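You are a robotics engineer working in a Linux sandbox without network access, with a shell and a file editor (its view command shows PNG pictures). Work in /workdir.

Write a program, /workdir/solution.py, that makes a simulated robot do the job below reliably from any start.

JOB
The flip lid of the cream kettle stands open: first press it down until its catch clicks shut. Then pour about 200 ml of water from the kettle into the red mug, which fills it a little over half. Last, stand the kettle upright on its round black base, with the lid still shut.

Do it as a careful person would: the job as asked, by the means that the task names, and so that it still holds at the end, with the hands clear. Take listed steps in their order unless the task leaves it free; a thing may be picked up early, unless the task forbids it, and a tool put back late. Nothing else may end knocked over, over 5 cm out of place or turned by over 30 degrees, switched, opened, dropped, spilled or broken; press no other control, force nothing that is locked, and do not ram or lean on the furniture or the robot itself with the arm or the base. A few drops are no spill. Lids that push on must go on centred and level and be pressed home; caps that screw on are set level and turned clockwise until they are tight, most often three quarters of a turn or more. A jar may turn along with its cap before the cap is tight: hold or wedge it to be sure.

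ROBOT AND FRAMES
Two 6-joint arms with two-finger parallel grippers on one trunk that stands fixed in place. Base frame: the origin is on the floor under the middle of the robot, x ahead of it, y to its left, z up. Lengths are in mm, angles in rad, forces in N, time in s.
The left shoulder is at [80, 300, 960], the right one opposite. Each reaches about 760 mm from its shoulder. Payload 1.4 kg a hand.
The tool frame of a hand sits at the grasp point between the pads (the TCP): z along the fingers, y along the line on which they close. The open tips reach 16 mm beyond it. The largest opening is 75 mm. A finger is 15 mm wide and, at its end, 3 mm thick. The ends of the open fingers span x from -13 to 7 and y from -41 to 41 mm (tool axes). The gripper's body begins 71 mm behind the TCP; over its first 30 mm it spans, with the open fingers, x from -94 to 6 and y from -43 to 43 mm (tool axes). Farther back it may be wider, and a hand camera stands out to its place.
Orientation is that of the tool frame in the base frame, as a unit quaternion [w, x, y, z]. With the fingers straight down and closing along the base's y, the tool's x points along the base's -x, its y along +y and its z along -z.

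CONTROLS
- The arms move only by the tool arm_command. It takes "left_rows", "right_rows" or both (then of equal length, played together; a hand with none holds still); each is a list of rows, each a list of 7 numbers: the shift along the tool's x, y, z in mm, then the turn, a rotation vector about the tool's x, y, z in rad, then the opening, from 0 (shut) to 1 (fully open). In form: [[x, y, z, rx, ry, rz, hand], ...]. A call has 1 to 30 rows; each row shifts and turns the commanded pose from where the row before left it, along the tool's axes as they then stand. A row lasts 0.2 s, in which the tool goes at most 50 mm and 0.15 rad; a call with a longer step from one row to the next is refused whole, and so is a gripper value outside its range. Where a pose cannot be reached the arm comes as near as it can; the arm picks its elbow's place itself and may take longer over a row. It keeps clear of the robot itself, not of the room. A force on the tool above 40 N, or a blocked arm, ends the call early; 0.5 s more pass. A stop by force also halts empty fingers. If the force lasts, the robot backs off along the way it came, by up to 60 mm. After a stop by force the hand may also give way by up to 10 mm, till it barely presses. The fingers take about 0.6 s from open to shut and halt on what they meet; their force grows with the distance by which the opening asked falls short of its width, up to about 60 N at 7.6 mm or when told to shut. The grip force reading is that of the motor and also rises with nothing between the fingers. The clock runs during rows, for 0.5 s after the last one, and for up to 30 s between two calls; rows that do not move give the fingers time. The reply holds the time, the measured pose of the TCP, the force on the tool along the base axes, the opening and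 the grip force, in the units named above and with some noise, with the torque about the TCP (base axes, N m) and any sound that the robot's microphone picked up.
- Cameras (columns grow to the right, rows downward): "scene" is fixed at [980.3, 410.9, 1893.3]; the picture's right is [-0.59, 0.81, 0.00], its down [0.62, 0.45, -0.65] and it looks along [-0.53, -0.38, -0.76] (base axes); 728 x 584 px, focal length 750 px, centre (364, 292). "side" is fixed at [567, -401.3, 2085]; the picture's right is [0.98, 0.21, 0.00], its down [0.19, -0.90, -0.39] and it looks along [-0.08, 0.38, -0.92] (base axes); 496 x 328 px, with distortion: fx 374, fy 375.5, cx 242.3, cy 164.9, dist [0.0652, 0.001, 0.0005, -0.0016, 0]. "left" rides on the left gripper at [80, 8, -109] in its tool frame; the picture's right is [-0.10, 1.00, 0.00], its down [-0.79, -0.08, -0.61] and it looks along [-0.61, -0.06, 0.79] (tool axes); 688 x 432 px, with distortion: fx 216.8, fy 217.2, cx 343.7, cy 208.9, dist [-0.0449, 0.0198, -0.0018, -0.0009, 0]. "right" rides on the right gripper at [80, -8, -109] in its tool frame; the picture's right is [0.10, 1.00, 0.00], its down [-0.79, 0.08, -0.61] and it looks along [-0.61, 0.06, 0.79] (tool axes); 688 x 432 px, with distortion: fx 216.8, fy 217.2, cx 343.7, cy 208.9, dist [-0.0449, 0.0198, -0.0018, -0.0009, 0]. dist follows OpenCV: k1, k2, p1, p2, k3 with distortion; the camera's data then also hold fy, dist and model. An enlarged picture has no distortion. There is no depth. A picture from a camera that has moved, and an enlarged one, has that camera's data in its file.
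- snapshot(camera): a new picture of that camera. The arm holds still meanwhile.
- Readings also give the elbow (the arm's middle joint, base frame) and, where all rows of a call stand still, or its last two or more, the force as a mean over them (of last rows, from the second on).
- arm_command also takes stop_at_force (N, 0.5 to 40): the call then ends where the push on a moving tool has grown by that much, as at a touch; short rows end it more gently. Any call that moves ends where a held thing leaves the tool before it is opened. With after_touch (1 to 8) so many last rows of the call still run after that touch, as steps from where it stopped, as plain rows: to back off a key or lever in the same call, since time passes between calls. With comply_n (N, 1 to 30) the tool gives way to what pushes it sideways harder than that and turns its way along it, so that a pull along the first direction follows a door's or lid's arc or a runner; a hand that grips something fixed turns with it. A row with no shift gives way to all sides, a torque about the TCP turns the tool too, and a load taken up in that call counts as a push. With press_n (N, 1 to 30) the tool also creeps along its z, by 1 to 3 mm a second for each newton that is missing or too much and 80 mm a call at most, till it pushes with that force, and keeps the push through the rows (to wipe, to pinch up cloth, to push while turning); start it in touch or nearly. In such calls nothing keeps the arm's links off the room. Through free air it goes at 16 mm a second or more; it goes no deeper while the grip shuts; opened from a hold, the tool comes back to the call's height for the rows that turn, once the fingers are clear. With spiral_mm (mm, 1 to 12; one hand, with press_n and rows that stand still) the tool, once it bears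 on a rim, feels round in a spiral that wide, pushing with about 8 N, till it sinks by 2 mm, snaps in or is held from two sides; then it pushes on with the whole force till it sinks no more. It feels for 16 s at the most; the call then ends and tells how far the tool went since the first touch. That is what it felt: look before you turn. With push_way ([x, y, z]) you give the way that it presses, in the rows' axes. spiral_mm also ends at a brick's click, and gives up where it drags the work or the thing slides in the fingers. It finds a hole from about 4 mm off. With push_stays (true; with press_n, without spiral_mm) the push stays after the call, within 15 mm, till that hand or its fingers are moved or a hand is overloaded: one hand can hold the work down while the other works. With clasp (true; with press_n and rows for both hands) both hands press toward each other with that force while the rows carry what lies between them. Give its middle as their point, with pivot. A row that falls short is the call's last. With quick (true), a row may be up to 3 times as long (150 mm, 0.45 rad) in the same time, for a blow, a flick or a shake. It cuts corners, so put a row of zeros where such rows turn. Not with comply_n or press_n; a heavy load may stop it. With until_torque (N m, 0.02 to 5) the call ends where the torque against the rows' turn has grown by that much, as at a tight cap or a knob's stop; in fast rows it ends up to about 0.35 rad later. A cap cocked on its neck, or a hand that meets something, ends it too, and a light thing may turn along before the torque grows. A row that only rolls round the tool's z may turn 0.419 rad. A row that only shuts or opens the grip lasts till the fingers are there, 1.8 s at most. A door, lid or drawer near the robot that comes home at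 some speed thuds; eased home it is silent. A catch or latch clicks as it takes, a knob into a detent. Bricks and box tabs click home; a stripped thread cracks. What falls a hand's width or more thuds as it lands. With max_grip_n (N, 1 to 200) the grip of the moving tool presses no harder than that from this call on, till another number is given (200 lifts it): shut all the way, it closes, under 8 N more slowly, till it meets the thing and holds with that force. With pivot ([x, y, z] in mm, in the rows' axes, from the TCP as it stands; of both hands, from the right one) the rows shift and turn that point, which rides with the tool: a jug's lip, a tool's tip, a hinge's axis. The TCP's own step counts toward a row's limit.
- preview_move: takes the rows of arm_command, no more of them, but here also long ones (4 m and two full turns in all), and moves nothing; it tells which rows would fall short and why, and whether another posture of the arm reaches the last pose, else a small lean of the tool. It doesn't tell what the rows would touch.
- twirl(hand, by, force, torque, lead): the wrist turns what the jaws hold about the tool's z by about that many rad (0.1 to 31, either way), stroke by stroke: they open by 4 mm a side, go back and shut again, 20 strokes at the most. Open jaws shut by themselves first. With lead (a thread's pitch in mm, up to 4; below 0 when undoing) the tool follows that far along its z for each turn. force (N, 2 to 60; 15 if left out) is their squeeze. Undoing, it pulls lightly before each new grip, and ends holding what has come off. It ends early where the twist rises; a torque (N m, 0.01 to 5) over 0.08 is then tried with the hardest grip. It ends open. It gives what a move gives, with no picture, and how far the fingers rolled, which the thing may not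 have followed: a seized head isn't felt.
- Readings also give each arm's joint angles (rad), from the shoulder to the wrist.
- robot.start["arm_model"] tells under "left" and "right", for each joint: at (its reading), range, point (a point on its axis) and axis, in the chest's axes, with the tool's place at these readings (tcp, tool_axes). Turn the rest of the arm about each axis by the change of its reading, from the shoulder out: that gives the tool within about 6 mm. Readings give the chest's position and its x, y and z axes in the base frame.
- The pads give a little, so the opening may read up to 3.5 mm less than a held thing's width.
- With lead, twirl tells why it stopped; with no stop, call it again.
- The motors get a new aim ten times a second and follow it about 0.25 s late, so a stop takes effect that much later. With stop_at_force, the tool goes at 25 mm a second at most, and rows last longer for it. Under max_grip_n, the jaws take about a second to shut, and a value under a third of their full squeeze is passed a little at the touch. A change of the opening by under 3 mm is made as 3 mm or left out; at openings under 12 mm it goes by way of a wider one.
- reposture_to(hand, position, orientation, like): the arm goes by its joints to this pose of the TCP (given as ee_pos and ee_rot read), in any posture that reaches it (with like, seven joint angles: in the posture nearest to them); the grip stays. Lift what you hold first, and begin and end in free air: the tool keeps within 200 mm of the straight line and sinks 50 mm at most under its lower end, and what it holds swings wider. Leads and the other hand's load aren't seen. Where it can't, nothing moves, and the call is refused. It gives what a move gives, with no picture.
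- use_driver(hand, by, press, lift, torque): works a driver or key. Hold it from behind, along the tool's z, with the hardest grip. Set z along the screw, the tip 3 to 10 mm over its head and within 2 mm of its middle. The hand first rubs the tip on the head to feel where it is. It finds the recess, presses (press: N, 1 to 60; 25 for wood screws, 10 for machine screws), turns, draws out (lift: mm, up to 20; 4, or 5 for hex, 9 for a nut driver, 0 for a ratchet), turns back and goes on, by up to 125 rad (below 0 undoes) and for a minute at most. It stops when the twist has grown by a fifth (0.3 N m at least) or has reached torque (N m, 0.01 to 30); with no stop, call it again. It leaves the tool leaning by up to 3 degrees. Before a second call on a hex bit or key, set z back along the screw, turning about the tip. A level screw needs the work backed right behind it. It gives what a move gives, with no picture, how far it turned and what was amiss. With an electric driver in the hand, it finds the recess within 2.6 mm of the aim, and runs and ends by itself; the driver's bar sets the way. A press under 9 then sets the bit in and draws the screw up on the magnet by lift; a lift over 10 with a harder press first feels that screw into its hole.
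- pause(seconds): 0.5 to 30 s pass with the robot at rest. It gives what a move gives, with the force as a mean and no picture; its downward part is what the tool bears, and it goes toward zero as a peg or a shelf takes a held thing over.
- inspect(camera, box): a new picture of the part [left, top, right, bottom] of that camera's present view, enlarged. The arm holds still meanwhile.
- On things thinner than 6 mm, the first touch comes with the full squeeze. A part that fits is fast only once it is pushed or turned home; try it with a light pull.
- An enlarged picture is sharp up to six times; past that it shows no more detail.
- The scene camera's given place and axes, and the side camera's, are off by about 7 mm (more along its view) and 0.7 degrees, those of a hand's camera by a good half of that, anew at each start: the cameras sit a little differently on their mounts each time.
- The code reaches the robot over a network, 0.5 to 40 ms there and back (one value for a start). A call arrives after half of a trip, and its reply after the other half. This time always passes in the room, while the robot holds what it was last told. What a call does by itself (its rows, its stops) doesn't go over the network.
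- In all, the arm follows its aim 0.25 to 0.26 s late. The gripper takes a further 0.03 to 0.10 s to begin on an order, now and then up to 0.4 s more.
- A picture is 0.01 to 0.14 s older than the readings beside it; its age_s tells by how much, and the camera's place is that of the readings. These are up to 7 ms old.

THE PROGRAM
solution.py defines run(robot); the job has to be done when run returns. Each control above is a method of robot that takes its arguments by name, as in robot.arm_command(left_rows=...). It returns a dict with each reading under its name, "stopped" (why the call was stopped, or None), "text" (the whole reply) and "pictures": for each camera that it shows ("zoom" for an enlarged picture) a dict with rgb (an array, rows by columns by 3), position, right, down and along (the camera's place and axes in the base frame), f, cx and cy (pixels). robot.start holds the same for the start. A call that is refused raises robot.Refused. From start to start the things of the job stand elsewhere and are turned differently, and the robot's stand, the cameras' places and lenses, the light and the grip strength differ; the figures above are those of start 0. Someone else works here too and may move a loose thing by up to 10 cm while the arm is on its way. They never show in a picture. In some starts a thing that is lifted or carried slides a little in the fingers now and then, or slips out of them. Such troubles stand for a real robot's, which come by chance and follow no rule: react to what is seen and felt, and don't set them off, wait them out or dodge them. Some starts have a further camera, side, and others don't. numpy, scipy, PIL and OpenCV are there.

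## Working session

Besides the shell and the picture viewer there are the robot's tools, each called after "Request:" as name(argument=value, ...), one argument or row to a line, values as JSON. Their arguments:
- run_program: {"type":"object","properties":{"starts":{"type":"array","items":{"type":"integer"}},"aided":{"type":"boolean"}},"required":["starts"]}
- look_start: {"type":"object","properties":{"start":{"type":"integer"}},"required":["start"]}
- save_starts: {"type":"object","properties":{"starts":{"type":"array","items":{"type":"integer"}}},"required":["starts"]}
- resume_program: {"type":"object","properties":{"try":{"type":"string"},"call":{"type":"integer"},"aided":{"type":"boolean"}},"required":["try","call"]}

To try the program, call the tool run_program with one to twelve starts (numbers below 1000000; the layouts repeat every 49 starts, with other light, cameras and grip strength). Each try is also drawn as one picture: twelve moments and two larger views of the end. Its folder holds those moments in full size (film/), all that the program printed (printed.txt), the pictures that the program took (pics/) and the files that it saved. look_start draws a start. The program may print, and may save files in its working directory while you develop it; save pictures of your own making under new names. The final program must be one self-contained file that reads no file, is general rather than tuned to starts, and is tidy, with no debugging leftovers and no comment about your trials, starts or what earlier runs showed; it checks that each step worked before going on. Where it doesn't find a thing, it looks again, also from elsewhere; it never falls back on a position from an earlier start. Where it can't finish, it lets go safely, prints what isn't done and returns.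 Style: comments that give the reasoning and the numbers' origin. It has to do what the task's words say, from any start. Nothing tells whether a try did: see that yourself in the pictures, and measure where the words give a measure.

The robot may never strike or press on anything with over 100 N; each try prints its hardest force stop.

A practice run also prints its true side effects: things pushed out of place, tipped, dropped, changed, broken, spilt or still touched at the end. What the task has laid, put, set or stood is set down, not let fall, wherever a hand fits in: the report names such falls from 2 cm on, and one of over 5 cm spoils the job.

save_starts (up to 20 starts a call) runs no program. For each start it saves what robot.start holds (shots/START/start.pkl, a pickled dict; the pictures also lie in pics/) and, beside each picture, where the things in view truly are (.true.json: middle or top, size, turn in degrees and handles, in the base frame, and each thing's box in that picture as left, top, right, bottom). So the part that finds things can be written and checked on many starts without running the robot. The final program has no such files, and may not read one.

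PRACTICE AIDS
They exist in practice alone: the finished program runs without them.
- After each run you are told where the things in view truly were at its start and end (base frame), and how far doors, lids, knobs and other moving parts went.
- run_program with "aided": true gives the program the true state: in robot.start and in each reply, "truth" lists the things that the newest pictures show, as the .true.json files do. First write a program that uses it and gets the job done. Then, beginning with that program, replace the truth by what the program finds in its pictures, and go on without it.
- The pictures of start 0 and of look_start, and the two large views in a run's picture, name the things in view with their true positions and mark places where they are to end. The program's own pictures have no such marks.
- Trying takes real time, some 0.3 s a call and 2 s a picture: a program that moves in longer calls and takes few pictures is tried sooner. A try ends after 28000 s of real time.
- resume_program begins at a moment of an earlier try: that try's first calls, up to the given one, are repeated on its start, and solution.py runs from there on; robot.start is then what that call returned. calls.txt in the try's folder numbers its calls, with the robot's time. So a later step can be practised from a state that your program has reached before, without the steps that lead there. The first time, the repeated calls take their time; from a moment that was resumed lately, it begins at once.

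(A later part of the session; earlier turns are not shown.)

```bash
cd /workdir && cat src/h_job.py
```

```text
# ---------------------------------------------------------------- the job
# The wrists are too soft to hold the kettle out in front of the fingers. So the handle's bar is
# taken from the side, with one finger through the loop: the kettle then hangs beside the wrist,
# and rolling the hand pours. A "hold" is a hand and the side (+1 left) that the kettle is on.

HOLDS = [(hand, side) for hand in HUB for side in (1, -1)]
GAPE = 0.7  # 52 mm: the inner finger just passes between bar and body
WAY_OUT = [(-4, 0), (62, 2), (82, 30)]  # mm back and up; the tips clear the bar after 44
FULL_WEIGHT = 12.5  # N, with water
MASS_CENTRE = np.array([4, 0, 76, 1.0])
WANTED, ENOUGH = 200.0, 186.0  # ml; topping up adds 15 ml at the least
YAWS = np.arange(72) * 5 * DEG


def on_handle(side, depth=17.0):
    """The tool in the kettle's frame. The bar leans in by 2.7 degrees. An 11 degree pitch keeps
    the camera 14 mm off the bench; at a depth of 17 mm the finger meets the top of the loop."""
    return pose(ry(-2.7 * DEG) @ aim(side * 90 * DEG, 11 * DEG), BAR) @ shift(0, 0, depth)


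def on_knob(kettle, heading):
    return pose(aim(heading, 7 * DEG), apply(kettle, KNOB)) @ shift(2, 0, 4)


def pouring(mug, yaw, tilt, higher=0.0):
    """The kettle with its lip over the mug, 6 mm short of the middle as the stream runs forward.

    Under 74 degrees the belly would meet the mug's handle, so the lip is held higher there."""
    height = MUG_HEIGHT + 28 + 2 * max(0, 74 - tilt / DEG) + higher
    return pose(rz(yaw) @ ry(-tilt), mug[:3, 3] + rz(yaw) @ [6, 0, height]) @ shift(*-LIP)


class Job:
    def __init__(self, robot):
        self.robot, self.world = robot, World(robot.start)
        self.arms = Arms(robot, self.world)
        self.fixed = [camera for camera in FIXED if camera in self.world.place]
        self.hold = None  # while the handle is gripped
        self.grip = None  # then the tool's pose in the kettle's frame
        self.aloft = False
        self.water = self.reading = 0.0  # ml known to be in the mug, and those last read
        self.tilt, self.bias = 0.0, np.zeros(3)  # the pour's last tilt and its aim's correction
        self.hull = kettle_shape(0)[0].mean(1)[::9]

    # ------------------------------------------------------------ looking

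    def snapshot(self, camera):
        if camera in HUB:  # a picture is older than its readings, so the arm has to be at rest
            self.arms.pause(0.5)
        return View(self.arms.hear(self.robot.snapshot(camera=camera))["pictures"][camera])

    def enlarged(self, camera, name, height, half):
        """An enlarged picture of all within half (mm) of the point at a height over a thing."""
        whole, at = copy(self.world.first[camera]), self.world.given(camera)
        whole.eye, whole.axes = at[:3, 3], at[:3, :3].T
        middle = apply(self.world.onto(camera) @ self.world.at[name], height * UP)
        box = whole.project(middle) + np.array([[-half], [half]]) / whole.grain(middle)
        box = np.clip(box, [[0], [20]], whole.size - [[20], [0]]).astype(int)
        return View(self.robot.inspect(camera=camera, box=box.ravel().tolist())["pictures"]["zoom"])

    def study(self, camera, view, names, known=(), everywhere=False):
        """The things that a picture shows. One that isn't in its place any more is searched for."""
        world, seen = self.world, set()
        for name in names:
            found = name in world.at and world.see(camera, view, name)
            dbg.see(camera, name, found, world)  #D
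            if found is False and not (name == "kettle" and self.hold):
                found = name in world.at and world.refit(camera, view, name)
                dbg("refit", found) if dbg.calls else 0  #D
                if not found and name not in known:
                    found = world.search(camera, view, name, everywhere)
                    dbg("searched", camera, name, found, world.at[name][:2, 3].round() if found else "") if dbg.calls else 0  #D
            if found:
                seen.add(name)
        return seen

    def look(self, *hands, names=THINGS, known=frozenset(), everywhere=False):
        """Look with a fixed camera, which tells whether something was moved, and then with the
        hands named, which tell where they are. Gives the things seen by the last camera."""
        seen = last = set()
        for camera in (*self.fixed, *hands):
            if camera in HUB or seen != set(names):
                view = self.snapshot(camera)
                last = self.study(camera, view, names, seen | known, everywhere)
                seen = seen | last
                if len(seen) == len(THINGS) and not self.hold:
                    self.world.see_bench(camera, view)
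        self.seen = seen | known
        if self.hold and "kettle" in self.seen:
            self.grip = inverse(self.world.at["kettle"]) @ self.world.tool(self.hold[0])
        return last

    def find_things(self):
        for camera in (*self.fixed, *HUB):
            view = self.world.first[camera]
            if camera in HUB:
                self.world.see_fingers(camera, view)
            self.study(camera, view, THINGS, set(self.world.at))
        for hand in HUB:
            self.park(hand)
        self.find(THINGS)
        self.home = self.world.at["kettle"]
        # The floor may have the bench's colour, but the things' feet show how near the bench comes.
        self.edge = min(self.world.at[name][0, 3] - foot for name, foot in zip(THINGS, (74, 34, 89)))
        if "side" in self.fixed:
            self.world.see_bench("side", self.snapshot("side"))
        dbg.state("found", self)  #D

    def find(self, names):
        """See these things afresh, if need be with the free hands from high above the bench.

        An arm that holds the kettle may hide one of them till it has moved on."""
        self.look()
        missing = sorted(set(names) - self.seen)
        for swing, hand in product((0.6, 0.1, 1.0), HUB):
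            if missing and not (self.hold and self.hold[0] == hand):
                inward = -swing * np.sign(HUB[hand][1])
                self.arms.go(hand, np.array([inward, -0.2, 0.75, 1.25, 0, 0]))
                self.look(hand, names=missing, everywhere=True)
                missing = sorted(set(missing) - self.seen)
                self.park(hand)
        if missing and not self.hold:
            raise Setback("can't see the " + " or the ".join(missing))

    def park(self, hand):
        """Draw an arm back, swung outward if it would hide a thing from the scene camera."""
        eye = self.world.place["scene"][:3, 3]
        sights = [np.linspace(eye, at[:3, 3] + 60 * UP, 40) for at in self.world.at.values()]
        options = PARKED + np.outer([0, 0.5, 1.0, -0.4], [np.sign(HUB[hand][1]), 0, 0, 0, 0, 0])
        apart = [balls_gap(np.vstack([eye, *sights]), np.column_stack(arm_balls(hand, q, 1))).min()
                 for q in options]
        if not self.arms.go(hand, options[np.minimum(apart, 70).argmax()]):
            raise Setback(f"the {hand} arm can't draw back")

    def approach(self, hand, aimed, opening):
        """Travel to the tool pose aimed() and look from there; False if the kettle was moved."""
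        before, q = self.world.at["kettle"], self.arms.reach(hand, aimed())
        if slack(q) < 0 or not self.arms.go(hand, q, opening):
            return False
        seen = self.look(hand)
        dbg.state("approach %s" % sorted(seen), self)  #D
        return seen and "kettle" in self.seen and self.unmoved(before)

    def unmoved(self, before, name="kettle"):
        step = step_between(before, self.world.at[name])
        return norm(step[:3]) < 15 and (norm(step[3:]) < 8 * DEG or name != "kettle")

    def touched(self):
        self.world.stand("kettle", self.world.at["kettle"], 8)

    # ------------------------------------------------------------ the lid

    def lid_path(self, hand, rotation, behind):
        """Tool poses that take the shut fingers round the hinge and down onto the knob.

        They start behind the lid where the hand can get there. Otherwise they are laid on its
        top edge, 104 mm from the hinge, and draw it along. From 40 degrees it falls by itself."""
        first = 120 if behind else 88
        arc = [(first, 175), (first, 135)] + [(angle, 88) for angle in np.linspace(first, 25, 7)]
        points = [HINGE + r * np.array([-np.cos(a * DEG), 0, np.sin(a * DEG)]) for a, r in arc]
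        tools = np.array([pose(rotation, p) @ shift(0, 0, 4)
                          for p in apply(self.world.at["kettle"], points)])
        tools[0] = tools[0] @ shift(0, 0, -50)
        return tools

    def lid_plans(self):
        """Hands and their attitudes for the lid, best first. Tight ones are for a far kettle."""
        kettle, plans = self.world.at["kettle"], []
        for hand, heading, pitch, roll in product(HUB, range(-100, 101, 10), range(-24, 37, 12),
                                                  (-90, -60, 60, 90)):
            rotation = aim(heading * DEG, pitch * DEG, roll * DEG)
            behind = np.cos(heading * DEG - yaw_of(kettle)) < 0.35
            q = self.arms.reach(hand, self.lid_path(hand, rotation, behind))
            ease = slack(q).min()
            if ease < 0.03 or self.arms.room(hand, q, 0, ("mug", "base")).min() < 8:
                continue
            centres, radii = self.arms.balls(hand, q, 0)
            local = apply(inverse(kettle), centres)
            before = kettle_gap(local[:3 if behind else 2], self.world.lid) - radii
            during = (kettle_gap(local[2:]) - radii)[:, 2:]
            during[:, :len(FINGER)] += 15  # these are meant to come down on the lid
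            room = min(before.min(), during.min())
            if room > -9:  # the balls are that much larger than the hand
                camera = inverse(self.arms.tool(hand, q[0]) @ camera_mount(hand)) @ kettle
                merit = min(ease, 0.4) + min(room, 20) / 60 - abs(pitch - 12) / 150 + 0.3 * behind
                merit += min(in_picture(apply(camera, self.hull)).mean(), 0.4)
                tight = pitch < 0 or ease < 0.08 or room < 4
                plans.append((merit if not tight else room - 99, hand, rotation, behind))
        return [plan[1:] for plan in sorted(plans, key=lambda plan: -plan[0])]

    def sweep_lid(self, hand, rotation, behind):
        arms = self.arms
        if not self.approach(hand, lambda: self.lid_path(hand, rotation, behind)[0], 0):
            return
        path = self.lid_path(hand, rotation, behind)
        if arms.glide(hand, path[1:2]) and arms.settle(hand, path[1], 4):
            if arms.glide(hand, path[2:], 0.3):
                # The wrist is a spring of about 0.17 N a millimetre: aiming deeper presses harder.
                for depth in (20, 35, 48):
                    arms.glide(hand, [raised(path[-1], -depth)], 0.3)
                    arms.pause(0.5)
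                    if arms.clicked:
                        break
            arms.glide(hand, [raised(path[-1], 45) @ shift(0, 0, -30)])
        self.touched()

    def shut_lid(self):
        world, tried = self.world, 0
        while world.lid:
            plans = self.lid_plans()
            if not plans:
                self.take(HOLDS)
                self.set_down_for(self.pouring_holds())
                plans = self.lid_plans()
            if not plans or tried > 3:
                raise Setback("the lid doesn't click shut")
            hand, rotation, behind = plans[min(len(plans) - 1, 3 * tried)]
            dbg("lid plan", len(plans), hand, behind, rotation[:, 2].round(2), rotation[:, 0].round(2))  #D
            self.sweep_lid(hand, rotation, behind)
            dbg.state("swept click=%s" % self.arms.clicked, self)  #D
            if self.arms.clicked:
                world.set_lid(0.0)
                self.check_lid()
            if world.lid:
                self.park(hand)
                self.find(["kettle"])
            tried += 1

    def check_lid(self):
        view = self.snapshot("scene")
        self.study("scene", view, ["kettle"])
        if self.world.lid_stands("scene", view):
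            self.world.set_lid(LID_OPEN)
        dbg("lid edges", *self.world.last)  #D

    # ------------------------------------------------------------ turning the kettle where it stands

    def kettle_room(self, kettles, names=("mug", "base")):
        """For poses of the kettle: its distance from the other things."""
        points = self.hull @ np.swapaxes(kettles[..., :3, :3], -1, -2) + kettles[..., None, :3, 3]
        return np.min([self.world.gap(name, points).min(-1) for name in names], 0)

    def spin_plan(self, holds):
        """The turn by the knob that best prepares one of these holds, if any does."""
        kettle, best = self.world.at["kettle"], None
        worth = self.prospects(holds, [kettle[:2, 3]])[2][0]
        for way in (1, -1):
            turns = way * YAWS[:28]
            spins = np.array([pose(rz(a), kettle[:3, 3]) @ shift(*-kettle[:3, 3]) for a in turns])
            free = self.kettle_room(spins @ kettle)
            free = free > min(6, free[0] - 1)
            gain = np.interp(yaw_of(kettle) + turns, YAWS, worth, period=2 * np.pi)
            for hand, heading in product(HUB, np.arange(-120, 121, 5) * DEG):
                tools = spins @ on_knob(kettle, heading)
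                q = self.arms.reach(hand, np.array([tools, raised(tools, 25) @ shift(0, 0, -60)]))
                ease = slack(q).min(0)
                if ease[0] < 0.06:
                    continue
                centres, radii = self.arms.balls(hand, q[:, 0], 0.8)
                near = (kettle_gap(apply(inverse(kettle), centres)) - radii)[:, FINGERS.stop:]
                clear = (self.arms.room(hand, q[0], 0.8, ("mug", "base")) > 12) & (near.min() > 8)
                ease = np.minimum.accumulate(np.where(clear & free, ease, 0))
                merit = gain - np.abs(turns) / 30 + np.minimum(ease, 0.25) / 6
                merit[(ease < 0.06) | (gain < gain[0] + 0.025)] = -9
                if merit.max() > (best[0] if best else -9):
                    best = merit.max(), hand, heading, turns[merit.argmax()]
        return best and best[1:]

    def spin(self, hand, heading, angle):
        """Pinch the shut lid's knob and turn the kettle about its own axis."""
        arms, world = self.arms, self.world

        def outside():
            return raised(on_knob(world.at["kettle"], heading), 25) @ shift(0, 0, -60)

        self.park_other(hand)
        if not (self.approach(hand, outside, 0.8) and arms.settle(hand, outside(), 4)):
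            return
        kettle, tool = world.at["kettle"], on_knob(world.at["kettle"], heading)
        if arms.glide(hand, [raised(tool, 10) @ shift(0, 0, -15), tool]) and arms.settle(hand, tool):
            self.look(names=["kettle"])
            if self.unmoved(kettle):
                arms.grip(hand, 0)
                dbg.state("pinch w %.1f" % world.width[hand], self)  #D
< truncated lines 287-476 >
...und = world.search_hand({**views, hand: own}, self.hold, self.grip) or found
            dbg("searched", hand, "kettle", found)  #D
        self.grip = inverse(world.at["kettle"]) @ world.tool(hand)
        turned = norm(step_between(on_handle(self.hold[1]), self.grip)[3:])
        if not found or self.aloft and (self.slid() > 22 or turned > 18 * DEG):
            dbg.state("slid %.0f" % self.slid(), self)  #D
            raise Setback("the kettle has slid in the fingers")
        seen = set()
        for camera, view in views.items():
            seen |= self.study(camera, view, others, seen)
        self.study(hand, own, others, others)

    def carry(self, goals, land):
        """Take the kettle to the first of these poses that there is a way to."""
        hand = self.hold[0]
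        for goal in goals:
            plan = self.carry_plan(goal, land)
            if plan:
                break
        else:
            raise Setback("there is no way to carry the kettle")
        done = self.arms.play(hand, *plan)
        self.aloft = not land
        self.arms.pause(0.5)
        dbg.load("carried", self, goal)  #D
        self.follow(10)
        dbg.state("carried", self, goal)  #D
        if not done:
            raise Setback("the arm stopped with the kettle")
        return goal

    def set_down_for(self, wanted):
        """Stand the kettle on a bare spot where one of the wanted holds can take it, and let go."""
        world, spots = self.world, CELLS[::3, ::3].reshape(-1, 3)[:, :2]
        spots = spots[(world.litter_near(spots, 80) < 1.9) & (np.abs(spots[:, 1]) < 220)
                      & (spots[:, 0] > self.edge + 35) & (spots[:, 0] < 680)]
        kettles, then, later = self.prospects(wanted, [*spots, self.home[:2, 3]])
        own = self.hold_merits(self.hold, kettles, grip=self.grip)
        # The knob is best reached near the robot, and on the middle line by either hand.
        far = norm(kettles[..., :2, 3] - (450, 0)) / 1000
        then = np.maximum(np.where(then > 0.1, then.clip(max=0.8), -1), later / 2 - 0.2 - 2 * far)
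        merits = own.clip(max=0.8) + then - far
        merits[(own < 0.05) | (self.kettle_room(kettles) < 25)] = np.nan
        order = np.argsort(-merits, None)[:min(120, np.isfinite(merits).sum()):8]
        dbg("set down", len(spots), own.flat[order[:1]].round(2), then.flat[order[:1]].round(2))  #D
        self.park_other(self.hold[0])
        self.carry(kettles.reshape(-1, 4, 4)[order], True)
        self.let_go()

    # ------------------------------------------------------------ pouring

    def pouring_holds(self):
        return [("right", 1) if self.world.at["mug"][1, 3] < 0 else ("left", -1)]

    def pour_merits(self, yaws):
        """For ways to face the mug: about 0 or more where every tilt of the pour is a rest."""
        kettles = np.array([[pouring(self.world.at["mug"], yaw, tilt * DEG, higher) for yaw in yaws]
                            for tilt, higher in ((66, 25), (74, 0), (94, 0))])
        merits = self.rests(self.hold[0], kettles, self.grip).min(0)
        merits[self.kettle_room(kettles[0], ["base"]) < 30] = -1
        dbg("pour", merits.max().round(3), yaws[merits.argmax()] / DEG)  #D
        return merits

    def watcher(self, yaw, fixed):
        """A camera that will see the water past the kettle: a fixed one, or else the free hand's."""
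        world, arms, (hand, _) = self.world, self.arms, self.hold
        free, mug = OTHER[hand], world.at["mug"]
        kettles = np.array([pouring(mug, yaw, tilt * DEG) for tilt in (76, 88)])
        joints = arms.reach(hand, kettles @ self.grip)

        def sight(eye, posture):
            """How many of the wall's 25 columns show at 140 and at 200 ml."""
            rows = np.searchsorted(DEPTHS * ML_PER_MM, [140, WANTED])
            wall, shown = (part[rows] for part in far_wall(mug, eye))
            for kettle, q in zip(kettles, joints):
                then = world.supposing(kettle, {hand: q, free: posture})
                shown &= then.unhidden(eye, wall.reshape(-1, 3), "mug", 5).reshape(2, -1)
            return shown.sum(1).min()

        for camera in fixed:
            if sight(world.place[camera][:3, 3], world.joints[free]) >= 10:
                return camera
        postures = arms.chance.uniform(LOW + 0.15, HIGH - 0.15, (150000, 6))
        postures[:, 0] = np.abs(postures[:, 0]) * -0.75 * np.sign(HUB[free][1])
        postures = postures[postures[:, 1:3].sum(1) < 2.8]
        cameras = arms.tool(free, postures) @ camera_mount(free)
        toward = apply(mug, 80 * UP) - cameras[:, :3, 3]
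        steep = np.arcsin(-unit(toward)[:, 2]) / DEG
        local = np.einsum("kij,ki->kj", cameras[:, :3, :3], toward)
        good = np.flatnonzero((np.abs(steep - 48) < 12) & in_picture(local + [0, 70, 0])
                              & in_picture(local - [0, 70, 70]) & (norm(toward) < 650))
        good = good[arms.room(free, postures[good], 1) > 60]
        nearest = good[np.argsort(norm(toward[good]) + 60 * norm(postures[good, 4:]))[:30]]
        sights = [min(sight(cameras[i, :3, 3], postures[i]), 18) for i in nearest]
        dbg("vantage", len(good), max(sights, default=0))  #D
        if max(sights, default=0) < 8 or not arms.go(free, postures[nearest[np.argmax(sights)]]):
            raise Setback("no camera can see into the mug")
        return free

    def gauge(self, camera):
        """The water in the mug, in ml; None if the mug has gone or the picture misleads."""
        world, view = self.world, self.enlarged(camera, "mug", 60, 85)
        if not world.see(camera, view, "mug"):
            dbg("no mug", camera, world.last)  #D
            return None
        wall, shown = far_wall(world.onto(camera) @ world.at["mug"], view.eye)
        shown[::8] &= world.visible(camera, view, "mug")(wall[::8].reshape(-1, 3)).reshape(-1, 25)
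        water = water_in(view, wall, shown & np.repeat(shown[::8], 8, 0))
        if self.water > 150 and water < self.water - 30:  # the water can't sink
            dbg("sunk", camera, water, self.water)  #D
            return None
        self.water = max(self.water, min(water, self.reading))  # what two pictures agree on
        self.reading = water
        return water

    def tip(self, yaw, tilt, pace):
        hand = self.hold[0]
        goal = shift(*self.bias) @ pouring(self.world.at["mug"], yaw, tilt)
        command = self.loaded(hand, goal, self.grip)[1]
        if np.isnan(command).any() or not self.arms.play(hand, [np.clip(command, LOW, HIGH)], pace):
            raise Setback("the arm stopped with the kettle over the mug")

    def dose(self, yaw, camera):
        """Tip the kettle a little farther whenever the flow dies down, till the mug holds enough.

        Each degree lets out about 20 ml, and takes some seconds over it."""
        world, tilt = self.world, 66 * DEG
        water = self.gauge(camera)
        if water is not None and water < WANTED - 4 and self.tilt > 70 * DEG:
            tilt = self.tilt - 3 * DEG  # just short of where it flowed before
            self.tip(yaw, tilt, 0.2)
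        # By 87 degrees even a low filling shows in the mug, and by 98 the kettle is empty.
        while water is not None and water < WANTED - 4 and tilt < (98 if water else 87) * DEG:
            tilt += np.clip((WANTED - water) / 35, 0.8, 2) * DEG
            self.tip(yaw, tilt, 0.15)
            self.tilt, readings = tilt, [water]
            for wait in range(16 if water or tilt > 73 * DEG else 2):
                self.arms.pause(0.5)
                water = self.gauge(camera)
                readings.append(water)
                if water is None:
                    return
                # Stopping the flow takes about half as long as from one reading to the next.
                coming = min(water - readings[-2], 20) / 2 if readings[-2] else 0
                if water + coming > WANTED + 1:
                    return
                if wait >= 2 and water - readings[-3] < 4 and (water or wait >= 3):
                    break
            self.follow(3, ())
            miss = apply(pouring(world.at["mug"], yaw, tilt), LIP) - apply(world.at["kettle"], LIP)
            self.bias = np.clip(self.bias + 0.5 * miss, -25, 25)
            dbg.state("pour %.1f %s" % (tilt / DEG, np.round(readings[1:]).astype(int)), self)  #D

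    def pour_once(self, fixed):
        world = self.world
        if not self.hold:
            self.find(["mug"])
            self.take(self.pouring_holds())
        self.park_other(self.hold[0])
        self.find(["mug"])
        mug, self.bias = world.at["mug"], np.zeros(3)
        yaws = np.arange(180) * 2 * DEG
        merits = self.pour_merits(yaws)
        yaws = [yaws[i] for i in np.argsort(-merits)[:4] if merits[i] > -0.03]
        yaw = yaw_of(self.carry([pouring(mug, yaw, 65 * DEG, 25) for yaw in yaws], False))
        if self.pour_merits([yaw])[0] < -0.1:
            raise Setback("the kettle has turned in the fingers")
        camera = self.unmoved(mug, "mug") and self.watcher(yaw, fixed)
        if camera and "mug" in self.look(*{camera} & set(HUB)) and self.unmoved(mug, "mug"):
            try:
                self.dose(yaw, camera)
            finally:
                self.tip(yaw, 66 * DEG, 0.6)
            for _ in range(3):  # the water comes to rest
                self.arms.pause(0.5)
                self.gauge(camera)
            self.follow(5)
            dbg.state("poured %s %.0f %.0f" % (camera, self.water, self.reading), self)  #D
        self.park_other(self.hold[0])

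    def pour(self):
        for fixed in [self.fixed] * 3 + [()] * 2:  # if a fixed camera won't do, a hand's has to
            if self.water < ENOUGH:
                self.pour_once(fixed)
        if self.water < ENOUGH:
            raise Setback(f"the mug holds only about {self.water:.0f} ml")

    # ------------------------------------------------------------ onto the base

    def seats(self, yaws):
        base = self.world.at["base"]
        return np.array([standing(*base[:2, 3], yaw, BENCH + SEAT) for yaw in yaws])

    def off_seat(self):
        """From the kettle's foot to its seat. The dish leaves it 5 mm of play."""
        return (self.seats([0])[0] - self.world.at["kettle"])[:3, 3]

    def seated(self):
        """Whether the kettle is down in the dish. On the rim it would stand only 6 mm higher and
        lean by 3 degrees, and it may have pushed the base: that takes enlarged pictures."""
        world = self.world
        if norm(self.off_seat()) > 25:
            return False
        world.loosen("base", [1.5, 1.5, 0, 0, 0, 0])
        for camera in self.fixed:
            self.study(camera, self.enlarged(camera, "base", 105, 165), ["kettle", "base"], THINGS)
        off, lean = self.off_seat(), np.arccos(world.at["kettle"][2, 2].clip(max=1))
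        dbg("seated?", off.round(1), "lean %.1f" % (lean / DEG), bool(self.hold))  #D
        within, upright = (4.5, 2.5 * DEG) if self.hold else (8, 1.7 * DEG)
        return norm(off[:2]) < within and -4.5 < off[2] < 10 and lean < upright

    def carry_to_base(self):
        seats = self.seats(YAWS)
        free = self.kettle_room(seats, ["mug"]) > 15
        merits = {hold: (free * self.hold_merits(hold, seats, ["mug"])) for hold in HOLDS}
        best = {hold: merits[hold].max() for hold in HOLDS}
        dbg("base", {k: round(v, 2) for k, v in best.items()})  #D
        if max(best.values()) <= 0:
            raise Setback("the base is out of reach")
        wanted = [hold for hold in HOLDS if best[hold] >= min(0.7, 0.9 * max(best.values()))]
        if self.hold in wanted:
            self.park_other(self.hold[0])
            merit = free * self.hold_merits(self.hold, seats, ["mug"], self.grip)
            self.carry([seats[i] for i in np.argsort(-merit)[:8] if merit[i] > 0], True)
        else:
            self.take(wanted)

    def put_on_base(self):
        bias, hops = np.zeros(3), 0
        for _ in range(10):
            if not self.hold or norm(self.off_seat()) > 25:
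                self.find(["base"])
            dbg("seat", self.off_seat().round(1))  #D
            if self.seated():
                break
            if not self.hold or norm(self.off_seat()) > 25:
                self.carry_to_base()
            elif hops >= 4 and norm(self.off_seat()) < 10:
                break  # each hop loosens the grip, and a kettle left free shows best how it stands
            else:  # friction holds the arm off its aim: aim beyond by as much
                bias, hops = bias + 0.7 * self.off_seat() * [1, 1, 0], hops + 1
                self.hop(shift(*bias) @ self.seats([yaw_of(self.world.at["kettle"])])[0])
        if self.hold:
            self.let_go()
        for hand in HUB:
            self.park(hand)
        self.find(["kettle"])
        dbg.state("end %s" % self.off_seat().round(1), self)  #D
        if not self.seated():
            raise Setback("the kettle doesn't stand in the dish of its base")

    def hop(self, seat):
        hand, arms, now = self.hold[0], self.arms, self.world.at["kettle"]
        kettles = np.array([now, raised(now, 18), raised(seat, 22), raised(seat, -4)])
        path = self.loaded(hand, kettles, self.grip)[1]
        if slack(path).min() < -0.1:
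            raise Setback("the base is out of reach")
        arms.play(hand, [*path, arms.reach(hand, seat @ self.grip)], [0.5, 0.2, 0.1, 0.12, 0.5])
        self.follow(5)
        dbg.state("hop", self, seat)  #D

    def finish(self):
        self.check_lid()
        if self.world.lid:
            raise Setback("the lid stands open again")

    def recover(self):
        """Get the kettle standing and the hands clear, whatever has happened."""
        if self.hold:
            hand = self.hold[0]
            self.arms.pause(0.5)
            if self.aloft and self.world.width[hand] > 15:
                self.set_down_for(HOLDS)
            else:
                self.let_go()
        self.aloft = False
        for hand in HUB:
            self.park(hand)


def run(robot):
    robot = dbg.wrap(robot)  #D
    job = Job(robot)
    dbg.job = job  #D
    steps = [("finding the things", job.find_things), ("shutting the lid", job.shut_lid),
             ("pouring", job.pour), ("standing the kettle on its base", job.put_on_base),
             ("the last check", job.finish)]
    for _ in range(8):
        try:
            while steps:
                steps[0][1]()
                steps.pop(0)
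            return print(f"Done: the mug holds about {job.water:.0f} ml.")
        except (Setback, robot.Refused) as reason:
            print(f"Trouble with {steps[0][0]}: {reason}")
            dbg("SETBACK", reason)  #D
        try:
            job.recover()
        except (Setback, robot.Refused) as reason:
            print(f"Trouble with getting clear: {reason}")
            dbg("SETBACK clear", reason)  #D
    print("Not done:", ", ".join(name for name, _ in steps))
```

```bash
cd /workdir && sed -n 285,480p src/h_job.py
```

```text
                arms.grip(hand, 0)
                dbg.state("pinch w %.1f" % world.width[hand], self)  #D
                if 15 < world.width[hand] < 28:  # the knob is 23 mm wide
                    pinch = inverse(kettle) @ tool
                    kettles = [kettle @ pose(rz(a)) for a in np.linspace(0, angle, 12)]
                    arms.glide(hand, [k @ pinch for k in kettles], 0.45)
                    world.at["kettle"] = world.tool(hand) @ inverse(pinch)
                    self.touched()
        arms.grip(hand, 0.8)
        arms.glide(hand, [raised(world.tool(hand), 25) @ shift(0, 0, -60)])
        self.look(hand)
        dbg.state("spun", self)  #D

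    def park_other(self, hand):
        if norm((self.world.joints[OTHER[hand]] - PARKED)[1:]) > 0.2:
            self.park(OTHER[hand])

    # ------------------------------------------------------------ taking hold and letting go

    def loaded(self, hand, kettles, grip):
        """The joints that hold the kettle in these poses, and the commands that get them there."""
        q = self.arms.reach(hand, kettles @ grip)
        return q, q - sag(hand, q, (kettles @ MASS_CENTRE)[..., :3], FULL_WEIGHT - self.water / 100)

    def hold_merits(self, hold, kettles, names=("mug", "base"), grip=None):
        """For poses of the kettle: above 0 where this hold can be taken, lifted and left, 1 at
        best. A grip that has slid leaves the hand elsewhere than the one meant."""
        hand, grip = hold[0], on_handle(hold[1]) if grip is None else grip
        tools = [raised(kettles @ grip @ shift(0, 0, -back), up) for back, up in WAY_OUT]
        q = self.arms.reach(hand, np.array(tools))
        lifted = self.loaded(hand, raised(kettles, 50), grip)
        merits = (slack(np.array([*q, *lifted])).min(0) - 0.04) / 0.25
        ok = merits > 0
        if ok.any():
            centres, radii = self.arms.balls(hand, q[:, ok], GAPE)
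            gaps = np.min([self.world.gap(name, centres) for name in names], 0) - radii
            links = np.einsum("kji,hkbj->hkbi", kettles[ok, :3, :3],
                              centres[:, :, CAMERA + 1:] - kettles[ok, None, :3, 3])
            room = np.minimum(gaps.min((0, 2)), kettle_gap(links).min((0, 2)) - 45)
            camera = np.maximum(centres[:2, :, CAMERA, :2], (self.edge + 40, -np.inf))
            litter = self.world.litter_near(camera, 30).max(0).clip(max=4)
            merits[ok] = np.minimum(merits[ok], (room - 4) / 25).clip(max=1) * (1 - 0.2 * litter)
        return merits

    def prospects(self, holds, spots):
        """For the kettle on each spot at each of YAWS: its pose, the merit of the best of these
        holds, and the merit that turning it by the knob leads to, less 0.1 for each 50 degrees."""
        kettles = np.array([[standing(x, y, yaw) for yaw in YAWS] for x, y in spots])
        merits = np.max([self.hold_merits(hold, kettles) for hold in holds], 0)
        worth = np.min([np.roll(merits, i, 1) for i in (-1, 0, 1)], 0)  # a turn lags a little
        worth, free = np.where(worth > 0, 0.7 + worth, 0), self.kettle_room(kettles) > 4
        for _ in YAWS:
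            beside = np.maximum(np.roll(worth, 1, 1), np.roll(worth, -1, 1))
            worth = np.maximum(worth, beside - 0.01) * free
        return kettles, merits, worth - 0.7

    def grasp(self, hold):
        (hand, side), arms, world = hold, self.arms, self.world

        def at_depth(depth, height=0):
            return raised(world.at["kettle"] @ on_handle(side, depth), height)

        self.park_other(hand)
        if not self.approach(hand, lambda: at_depth(-65, 30), GAPE):
            return
        # The camera looks again just before the bar and once more with the bar between the fingers.
        for depth in (-35, 8):
            before = world.at["kettle"]
            there = arms.glide(hand, [at_depth(depth)])
            lag = arms.command[hand] - world.joints[hand]  # friction's, on the way in
            there = there and arms.settle(hand, at_depth(depth))
            if not (there and "kettle" in self.look(hand, names=["kettle"]) and self.unmoved(before)):
                return self.back_out(hand)
        arms.play(hand, [arms.reach(hand, at_depth(21)) + lag], 0.2)
        arms.grip(hand, 0)
        self.hold, self.grip = hold, inverse(world.at["kettle"]) @ world.tool(hand)
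        self.touched()
        seen = "kettle" in self.look(hand, names=["kettle"])
        dbg.state("grasp w %.1f slid %.0f" % (world.width[hand], self.slid()), self)  #D
        if not (seen and 17 < world.width[hand] < 25 and self.slid() < 8):  # the bar is 21 mm thick
            self.let_go()

    def slid(self):
        """By how much (mm) the grip is shallower or higher than meant. That shortens the line of
        contact along the bar, and the kettle's weight then pries the fingers open."""
        down, _, ahead = apply(inverse(self.grip), BAR)
        return down + 0.84 * (ahead + 17)

    def back_out(self, hand):
        tool = self.world.tool(hand)
        self.arms.glide(hand, [raised(tool, up) @ shift(0, 0, -back) for back, up in WAY_OUT[1:]])

    def let_go(self):
        hand = self.hold[0]
        self.arms.play(hand, [self.world.joints[hand]], 0.3)  # so that the arm doesn't spring
        self.arms.grip(hand, GAPE)
        self.hold = None
        self.back_out(hand)
        self.world.loosen("kettle", [4, 4, 2, 2 * DEG, 2 * DEG, 3 * DEG])
        self.look(hand)
        dbg.state("let go", self)  #D

    def take(self, wanted):
        """Get the kettle into one of these holds, turning it or handing it over as needed."""
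        holds, balked, unused = wanted, dict.fromkeys(HOLDS, 0), HOLDS
        for _ in range(16):
            if self.hold and self.hold not in wanted:
                unused = [hold for hold in unused if hold != self.hold]
                self.set_down_for(wanted)
                holds, balked = wanted, dict.fromkeys(HOLDS, 0)
            if not self.hold:
                self.find(["kettle"])
                kettle = self.world.at["kettle"][None]
                merit, hold = max((self.hold_merits(hold, kettle)[0] - 0.3 * balked[hold], hold)
                                  for hold in holds)
                plan = merit < 0.45 and not self.world.lid and self.spin_plan(holds)
                dbg("take", hold, "now %.2f" % merit, plan and (plan[0], round(plan[1] / DEG), round(plan[2] / DEG)))  #D
                if plan:
                    self.spin(*plan)
                elif merit > 0:
                    self.grasp(hold)
                    balked[hold] += 1
                elif holds != HOLDS:  # any hold will do to stand it elsewhere, best a fresh one
                    holds = unused if holds is wanted else HOLDS
                else:
                    break
            if self.hold in wanted:
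                return
        raise Setback("can't get hold of the kettle's handle")

    # ------------------------------------------------------------ carrying
    # The robot takes an arm that ends a call over 0.2 rad from its command for blocked and lets
    # it sink. The kettle bends the wrist by more than that in most postures, so a carry is one
    # call, and ends either set down or in a posture with a short lever.

    def rests(self, hand, kettles, grip):
        """For poses of the kettle: by how much (rad) a call may end there in the air."""
        q, command = self.loaded(hand, kettles, grip)
        bend = np.nan_to_num(np.abs(command - q).max(-1), nan=9)
        return np.minimum(np.minimum(slack(q), slack(command)) - 0.03, 3 * (0.175 - bend))

    def carry_plan(self, goal, land):
        """The commands of a carry and their paces, or None."""
        hand, arms, start = self.hold[0], self.arms, self.world.at["kettle"]
        ends = np.array([raised(start, 20 if self.aloft else 45), raised(goal, 40 if land else 15)])
        t = np.linspace(0, 1, 13)
        q = np.linspace(*arms.reach(hand, ends @ self.grip), len(t))
        if np.isnan(q).any():
            return None
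        # Spare height is for a kettle that slides down. Nearer the shoulder the arm lifts higher.
        for spare, pull in product((30, 0), (0, 60, 120)):
            kettles = arms.tool(hand, q) @ inverse(self.grip)
            inward = unit((HUB[hand] - kettles[:, :3, 3]) * [1, 1, 0])
            kettles[:, :3, 3] += pull * np.sin(np.pi * t)[:, None] * inward
            tries = np.array([raised(kettles, height) for height in range(0, 200, 10)])
            lowest = (tries[..., 2, :3] @ self.hull.T).min(-1) + tries[..., 2, 3]
            free = (self.kettle_room(raised(tries, -spare)) > 35) & (lowest > BENCH + 40)
            rise = 10.0 * free.argmax(0) + 999 * ~free.any(0)
            kettles[:, 2, 3] += (rise - 22 * np.abs(np.subtract.outer(t, t)) * 12).max(1)
            if land:
                kettles = np.concatenate([kettles, [raised(goal, 25), raised(goal, -4)]])
            else:
                kettles = np.concatenate([kettles, [goal]])
            joints, path = self.loaded(hand, kettles, self.grip)
            room = arms.room(hand, joints[1:len(t) - 1], 0.3, ("mug", "base")).min()
            if min(slack(joints).min(), slack(path).min()) < 0.01 or room < 5:
                continue
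            slow = [0.7] + [1.0] * (len(t) - 1) + ([0.7, 0.25, 0.8] if land else [0.4])
            if not self.aloft:  # first take up the weight
                path, slow = [self.loaded(hand, start, self.grip)[1], *path], [0.8, *slow]
            if land:  # and give it to what the kettle stands on
                path = [*path, arms.reach(hand, goal @ self.grip)]
            rows = timed(hand, [arms.command[hand], *path], slow)[1][-1]
            if rows < MOST_ROWS:
                return path, np.array(slow) * max(rows / (MOST_ROWS - 0.1), 0.5)
        return None

    def follow(self, doubt, others=("mug", "base")):
        """After a move with the kettle: expect it where the hand has taken it, and look."""
        world, hand = self.world, self.hold[0]
        world.loosen(hand + " play", np.array([0.3, 1, 1, 1, 0.8, 0.8]) * doubt * 0.08 * DEG)
        world.ride(hand, self.grip)
        if world.width[hand] < 15:
            raise Setback("the kettle has slipped out of the fingers")
        own = self.snapshot(hand)
        views = {camera: self.snapshot(camera) for camera in self.fixed}
        # The hand's camera sees only the handle and one flank, so the fixed ones have a say.
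        found = world.see(hand, own, "kettle")
        says = [world.see(camera, view, "kettle") for camera, view in views.items()]
        if not found or False in says and not any(says):
            dbg("doubt", found, says)  #D
            found = world.search_hand({**views, hand: own}, self.hold, self.grip) or found
            dbg("searched", hand, "kettle", found)  #D
        self.grip = inverse(world.at["kettle"]) @ world.tool(hand)
        turned = norm(step_between(on_handle(self.hold[1]), self.grip)[3:])
        if not found or self.aloft and (self.slid() > 22 or turned > 18 * DEG):
```

```bash
cd /workdir && cat src/a_geom.py src/b_arm.py src/c_shapes.py
```

```text
from copy import copy
from itertools import product

import cv2
import numpy as np
from scipy.spatial.transform import Rotation

DEG = np.pi / 180
BENCH = 930.0  # height of the bench top


# ---------------------------------------------------------------- poses (4 x 4, mm)

def turn(vector):
    return Rotation.from_rotvec(vector).as_matrix()


def turn_of(matrix):
    return Rotation.from_matrix(matrix).as_rotvec()


def rx(a):
    c, s = np.cos(a), np.sin(a)
    return np.array([[1, 0, 0], [0, c, -s], [0, s, c]])


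def ry(a):
    c, s = np.cos(a), np.sin(a)
    return np.array([[c, 0, s], [0, 1, 0], [-s, 0, c]])


def rz(a):
    c, s = np.cos(a), np.sin(a)
    return np.array([[c, -s, 0], [s, c, 0], [0, 0, 1]])


def pose(rotation=np.eye(3), at=(0, 0, 0)):
    result = np.eye(4)
    result[:3, :3], result[:3, 3] = rotation, at
    return result


def shift(x, y, z):
    return pose(at=(x, y, z))


def inverse(p):
    return pose(p[:3, :3].T, -p[:3, :3].T @ p[:3, 3])


def apply(p, points):
    return np.asarray(points, float) @ p[:3, :3].T + p[:3, 3]


def norm(v):
    return np.linalg.norm(v, axis=-1)


def unit(v):
    return v / np.maximum(norm(v), 1e-9)[..., None]


def wrap(angle):
    return (angle + np.pi) % (2 * np.pi) - np.pi


def yaw_of(p):
    """Heading of a pose, taken from its y axis so that it also holds for a tipped kettle."""
    return np.arctan2(-p[0, 1], p[1, 1])


def standing(x, y, yaw=0.0, z=BENCH):
    return pose(rz(yaw), (x, y, z))


def raised(p, height):
    return shift(0, 0, height) @ p


def nudged(p, step):
    """A pose shifted by step[:3] and turned about its own origin by step[3:] (base axes)."""
    return pose(turn(step[3:]) @ p[:3, :3], p[:3, 3] + step[:3])


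def step_between(a, b):
    return np.r_[b[:3, 3] - a[:3, 3], turn_of(b[:3, :3] @ a[:3, :3].T)]


def frame_along(direction):
    """Three unit rows, the last along the direction."""
    z = unit(direction)
    x = unit(np.cross(z, [0.1, 0.2, 1]))
    return np.array([x, np.cross(z, x), z])

# ---------------------------------------------------------------- the arms
# Link lengths and ranges are those of the robot's arm_model. The joints are, in order:
# swing, shoulder, elbow, wrist pitch, wrist yaw, roll.

HUB = {"left": np.array([60.0, 300, 960]), "right": np.array([60.0, -300, 960])}
OTHER = {"left": "right", "right": "left"}
LOW = np.array([-2.0, -1.536, 0.3, -1.536, -1.536, -2.059])  # the elbow is straight at 0.24
HIGH = np.array([2.0, 2.059, 3.054, 1.536, 1.536, 2.059])
STIFFNESS = np.array([80.0, 80, 80, 10, 10, 10])  # N m per rad: a load bends each joint by this
UP = np.array([0.0, 0, 1])


def chain(hand, q):
    """Tool poses, joint points and joint axes for any array of joint vectors."""
    q = np.moveaxis(np.asarray(q, float), -1, 0)[..., None]
    out = np.cos(q[0]) * [1, 0, 0] + np.sin(q[0]) * [0, 1, 0]
    side = np.cos(q[0]) * [0, 1, 0] - np.sin(q[0]) * [1, 0, 0]

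    def pitched(angle):
        return out * np.cos(angle) - UP * np.sin(angle), out * np.sin(angle) + UP * np.cos(angle)

    shoulder = HUB[hand] + 20 * out
    elbow = shoulder + 264 * pitched(q[1])[1]
    ahead, above = pitched(q[1] + q[2] - np.pi / 2)
    wrist = elbow + 245 * ahead + 60 * above
    ahead, above = pitched(q[1] + q[2] + q[3] - np.pi / 2)
    cross = wrist + 73.9 * ahead
    z = ahead * np.cos(q[4]) + side * np.sin(q[4])
    level = side * np.cos(q[4]) - ahead * np.sin(q[4])
    y = level * np.cos(q[5]) + above * np.sin(q[5])
    x = level * np.sin(q[5]) - above * np.cos(q[5])
    tool = np.zeros(x.shape[:-1] + (4, 4))
    tool[..., :3, :] = np.stack([x, y, z, cross + 43.7 * x + 166.5 * z], -1)
    tool[..., 3, 3] = 1
    points = np.stack([HUB[hand] + 0 * out, shoulder, elbow, wrist, cross, cross], -2)
    return tool, points, np.stack([UP + 0 * out, side, side, side, above, z], -2)


def tool_at(hand, q):
    return chain(hand, q)[0]


def joints_for(hand, tool):
    """Joint vectors for any array of tool poses, with NaN where the arm is too short."""
    x, y, z, tcp = np.moveaxis(np.asarray(tool)[..., :3, :], -1, 0)
    cross = tcp - 43.7 * x - 166.5 * z - HUB[hand]
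    swing = np.arctan2(cross[..., 1], cross[..., 0])
    out = unit(cross * [1, 1, 0])
    pitch = np.arctan2(-z[..., 2], (z * out).sum(-1))
    yaw = np.arcsin(np.clip((z * np.cross(UP, out)).sum(-1), -1, 1))
    above = out * np.sin(pitch)[..., None] + UP * np.cos(pitch)[..., None]
    roll = np.arctan2((y * above).sum(-1), -(x * above).sum(-1))
    far = norm(cross[..., :2]) - 20 - 73.9 * np.cos(pitch)
    high = cross[..., 2] + 73.9 * np.sin(pitch)
    upper, fore = 264, np.hypot(245, 60)
    cosine = (far ** 2 + high ** 2 - upper ** 2 - fore ** 2) / (2 * upper * fore)
    bend = np.arccos(np.where(np.abs(cosine) <= 1, cosine, np.nan))
    shoulder = np.arctan2(far, high) - np.arctan2(fore * np.sin(bend), upper + fore * cosine)
    elbow = bend + np.arctan2(60, 245)
    return np.stack([swing, shoulder, elbow, pitch - shoulder - elbow + np.pi / 2, yaw, roll], -1)


def slack(q):
    """How far (rad) the tightest joint is from its limit; negative where out of reach.

    A nearly straight elbow has little length left to give: 120 mm of that count as 1 rad."""
    spare = 516 * (1 - np.cos((q[..., 2] - 0.24) / 2)) / 120
    return np.nan_to_num(np.minimum(np.minimum(q - LOW, HIGH - q).min(-1), spare), nan=-9)


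def sag(hand, q, point, weight):
    """The angles by which a weight (N) that hangs at a point bends the joints."""
    _, points, axes = chain(hand, q)
    levers = (np.asarray(point)[..., None, :] - points) / 1000
    return (axes * np.cross(levers, -weight * UP)).sum(-1) / STIFFNESS


def aim(heading, pitch, roll=0.0):
    """Tool axes with the fingers along a heading, pitched down; unrolled, the camera is below."""
    return rz(heading) @ ry(pitch) @ rx(roll) @ np.array([[0, 0, 1.0], [0, 1, 0], [-1, 0, 0]])


def camera_mount(hand):
    """The hand camera's right, down and view axes and its place, in the tool frame."""
    s = 1 if hand == "left" else -1
    along = unit(np.array([-0.61, -0.061 * s, 0.79]))
    right = unit(np.array([-0.1 * s, 1, 0]))
    return pose(np.column_stack([right, np.cross(along, right), along]), (80, 8 * s, -109))


def in_picture(points):
    """For points in a hand camera's frame: whether they lie in the half that the fingers leave."""
    x, y, z = np.moveaxis(points, -1, 0)
    return (np.abs(x) < 1.4 * z) & (y > -0.85 * z) & (y < np.abs(x) - 0.25 * z)


# Balls (x, y, z, radius; tool frame) that cover one shut finger, and the rest of the hand.
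FINGER = np.array([[0, 2, 8, 10], [-10, 5, -14, 17], [-12, 10, -45, 22], [-45, 10, -45, 20],
                   [-76, 12, -62, 20]], float)
PALM = np.array([[-20, 22, -86, 28], [-20, -22, -86, 28], [-68, 22, -86, 28], [-68, -22, -86, 28],
                 [-44, 0, -125, 33], [-44, 0, -166, 42], [15, 0, -114, 14], [48, 0, -114, 14],
                 [87, 0, -110, 18]], float)
FINGERS, CAMERA = slice(0, 2 * len(FINGER)), 2 * len(FINGER) + len(PALM) - 1


def arm_balls(hand, q, opening):
    """Centres and radii of the balls round the fingers, the hand and the links."""
    tool, points, _ = chain(hand, q)
    finger = FINGER + [0, 37.5 * opening, 0, 0]
    own = np.vstack([finger, finger * [1, -1, 1, 1], PALM])
    centres = own[:, :3] @ np.swapaxes(tool[..., :3, :3], -1, -2) + tool[..., None, :3, 3]
    shoulder, elbow, wrist = (points[..., [i], :] for i in (1, 2, 3))
    t = np.linspace(0, 1, 6)[:, None]
    links = [wrist + t * (elbow - wrist), elbow + t[1:] * (shoulder - elbow)]
    return np.concatenate([centres] + links, -2), np.r_[own[:, 3], np.full(11, 48.0)]



# ---------------------------------------------------------------- the things' shapes
# Each shape is a list of four-cornered faces with a paint each; the sizes are the things' own,
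# measured along their outlines. Origins are at the middle of the foot, and x points to the handle.

SCENERY, BLACK, STEEL, CREAM, RED, WHITE = range(6)
BRIGHTNESS = np.array([2, 0, 1, 3, 0, 3])  # only the order counts

LID_OPEN = 82 * DEG
HINGE = np.array([61.5, 0, 199])
KNOB = np.array([-14.5, 0, 222])
LIP = np.array([-78.0, 0, 196])
BAR = np.array([125.0, 0, 100])  # where the handle's upright bar is held
MUG_HEIGHT, MUG_BORE, MUG_FLOOR = 95.0, 35.5, 10.5
SEAT = 16.0  # the floor of the base's dish above the bench


def skin(rings, paints):
    """Faces between successive rings of points."""
    a, b = np.asarray(rings[:-1]), np.asarray(rings[1:])
    faces = np.stack([a, np.roll(a, -1, 1), np.roll(b, -1, 1), b], 2)
    return faces.reshape(-1, 4, 3), np.repeat(np.broadcast_to(paints, len(a)), a.shape[1])


def lathe(profile, angles=np.arange(48) * 7.5 * DEG):
    return np.array([np.c_[r * np.cos(angles), r * np.sin(angles), z + 0 * angles]
                     for r, z in profile])


def tube(path, thick, wide, paint):
    """A handle: an oval section along a path in the x-z plane, with its corners rounded."""
    path = np.asarray(path, float)
    for _ in range(2):
        cuts = np.stack([3 * path[:-1] + path[1:], path[:-1] + 3 * path[1:]], 1) / 4
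        path = np.vstack([path[:1], cuts.reshape(-1, 2), path[-1:]])
    c, s = np.cos(np.arange(12) * 30 * DEG), np.sin(np.arange(12) * 30 * DEG)
    return skin([np.c_[x + thick * dz * c, wide * s, z - thick * dx * c]
                 for (x, z), (dx, dz) in zip(path, unit(np.gradient(path, axis=0)))], paint)


def joined(*parts):
    return tuple(np.concatenate(column) for column in zip(*parts))


def lid_pose(angle):
    return pose(ry(angle), HINGE) @ shift(*-HINGE)


def kettle_shape(lid):
    heights = [28, 36.6, 60, 80, 100, 115, 130, 146, 165, 175, 185, 193.4]
    radii = np.interp(heights, [28, 75, 125, 175, 193.4], [78, 74, 67.9, 62.6, 59.2])
    profile = [(0, 0), (74, 0), (75, 17.3), (78.4, 17.8), *zip(radii, heights),
               (55, 195), (52, 196), (58, 170), (62, 130), (67, 90), (72, 50), (0, 50)]
    # The faces are spaced so that four of them make up the dark level gauge.
    angles = np.interp(np.arange(72), [0, 36, 50, 54, 72], [0, 180, 247.7, 267.3, 360])
    rings = lathe(profile, angles * DEG)
    spout = np.exp(-((angles - 180) / 17.5) ** 2) * np.clip((rings[..., 2] - 158) / 38, 0, 1) ** 1.5
    rings += 18 * spout[..., None] * unit(rings * [1, 1, 0])
    faces, paints = skin(rings, [BLACK] * 2 + [CREAM] * 13 + [STEEL] * 7)
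    paints.reshape(-1, 72)[5:11, 50:54] = BLACK
    handle = tube([(74, 37), (124, 50.7), (125.8, 88), (122.8, 151), (113, 183), (60, 179)],
                  10.6, 10.6, BLACK)
    cover = lathe([(0, 193.3), (53, 193.3), (53, 198.3), (57.5, 198.3), (57.5, 201), (40, 201.5),
                   (20, 202), (0, 202)])
    cover[..., 0] = np.maximum(cover[..., 0] - 1, -42.5)  # it is cut straight at the spout
    knob = lathe([(5, 201), (5, 218.4), (9.7, 218.4), (11.7, 221), (11.7, 223), (8.7, 226),
                  (0, 226)], np.arange(16) * 22.5 * DEG) + KNOB * [1, 1, 0]
    switch = np.array([[(x, w, 25.5), (x, -w, 25.5), (x, -w, 21.2), (x, w, 21.2)]
                       for x, w in ((77, 5), (102, 5), (102, 12.3), (125, 12.3), (125, 0))])
    return joined((faces, paints), handle, skin(switch @ rz(-60 * DEG).T, BLACK),
                  *(skin(apply(lid_pose(lid), part), BLACK) for part in (cover, knob)))


def mug_shape():
    body = lathe([(0, 0), (33.5, 0), (36.5, 4), (39, 16), (39, 40), (39, 65), (38.8, 93.5),
                  (38, 95), (MUG_BORE, 94), (MUG_BORE, 65), (MUG_BORE, 35), (MUG_BORE, MUG_FLOOR),
                  (0, MUG_FLOOR)])
    handle = tube([(39, 25), (57, 29), (71, 47), (71, 70.7), (57, 84.7), (39, 82.7)], 4.4, 7.4, RED)
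    return joined(skin(body, [RED] * 6 + [WHITE] * 6), handle)


def base_shape():
    return skin(lathe([(89.5, 0), (89.5, 20), (86.5, 25), (79, 22), (78, SEAT), (40, SEAT),
                       (0, SEAT)]), BLACK)


def fingers_shape(width):
    """The two fingers in the tool frame, from their sections: z, least x, least y, greatest y."""
    sections = [(-60, -93, 2.4, 26.9), (-42, -64, 2.4, 23.3), (-28, -46, 2.4, 17.3),
                (-16, -33, 1.3, 12.1), (-6, -23, 0.5, 9), (2, -16, 0.5, 7.3), (10, -10, 0.7, 6),
                (16, -5, 0.9, 3.4)]
    return joined(*(skin([[(x, side * (width / 2 + y), z)
                           for x, y in ((x0, y0), (4, y0), (4, y1), (x0, y1))[::side]]
                          for z, x0, y0, y1 in sections], BLACK) for side in (1, -1)))
```

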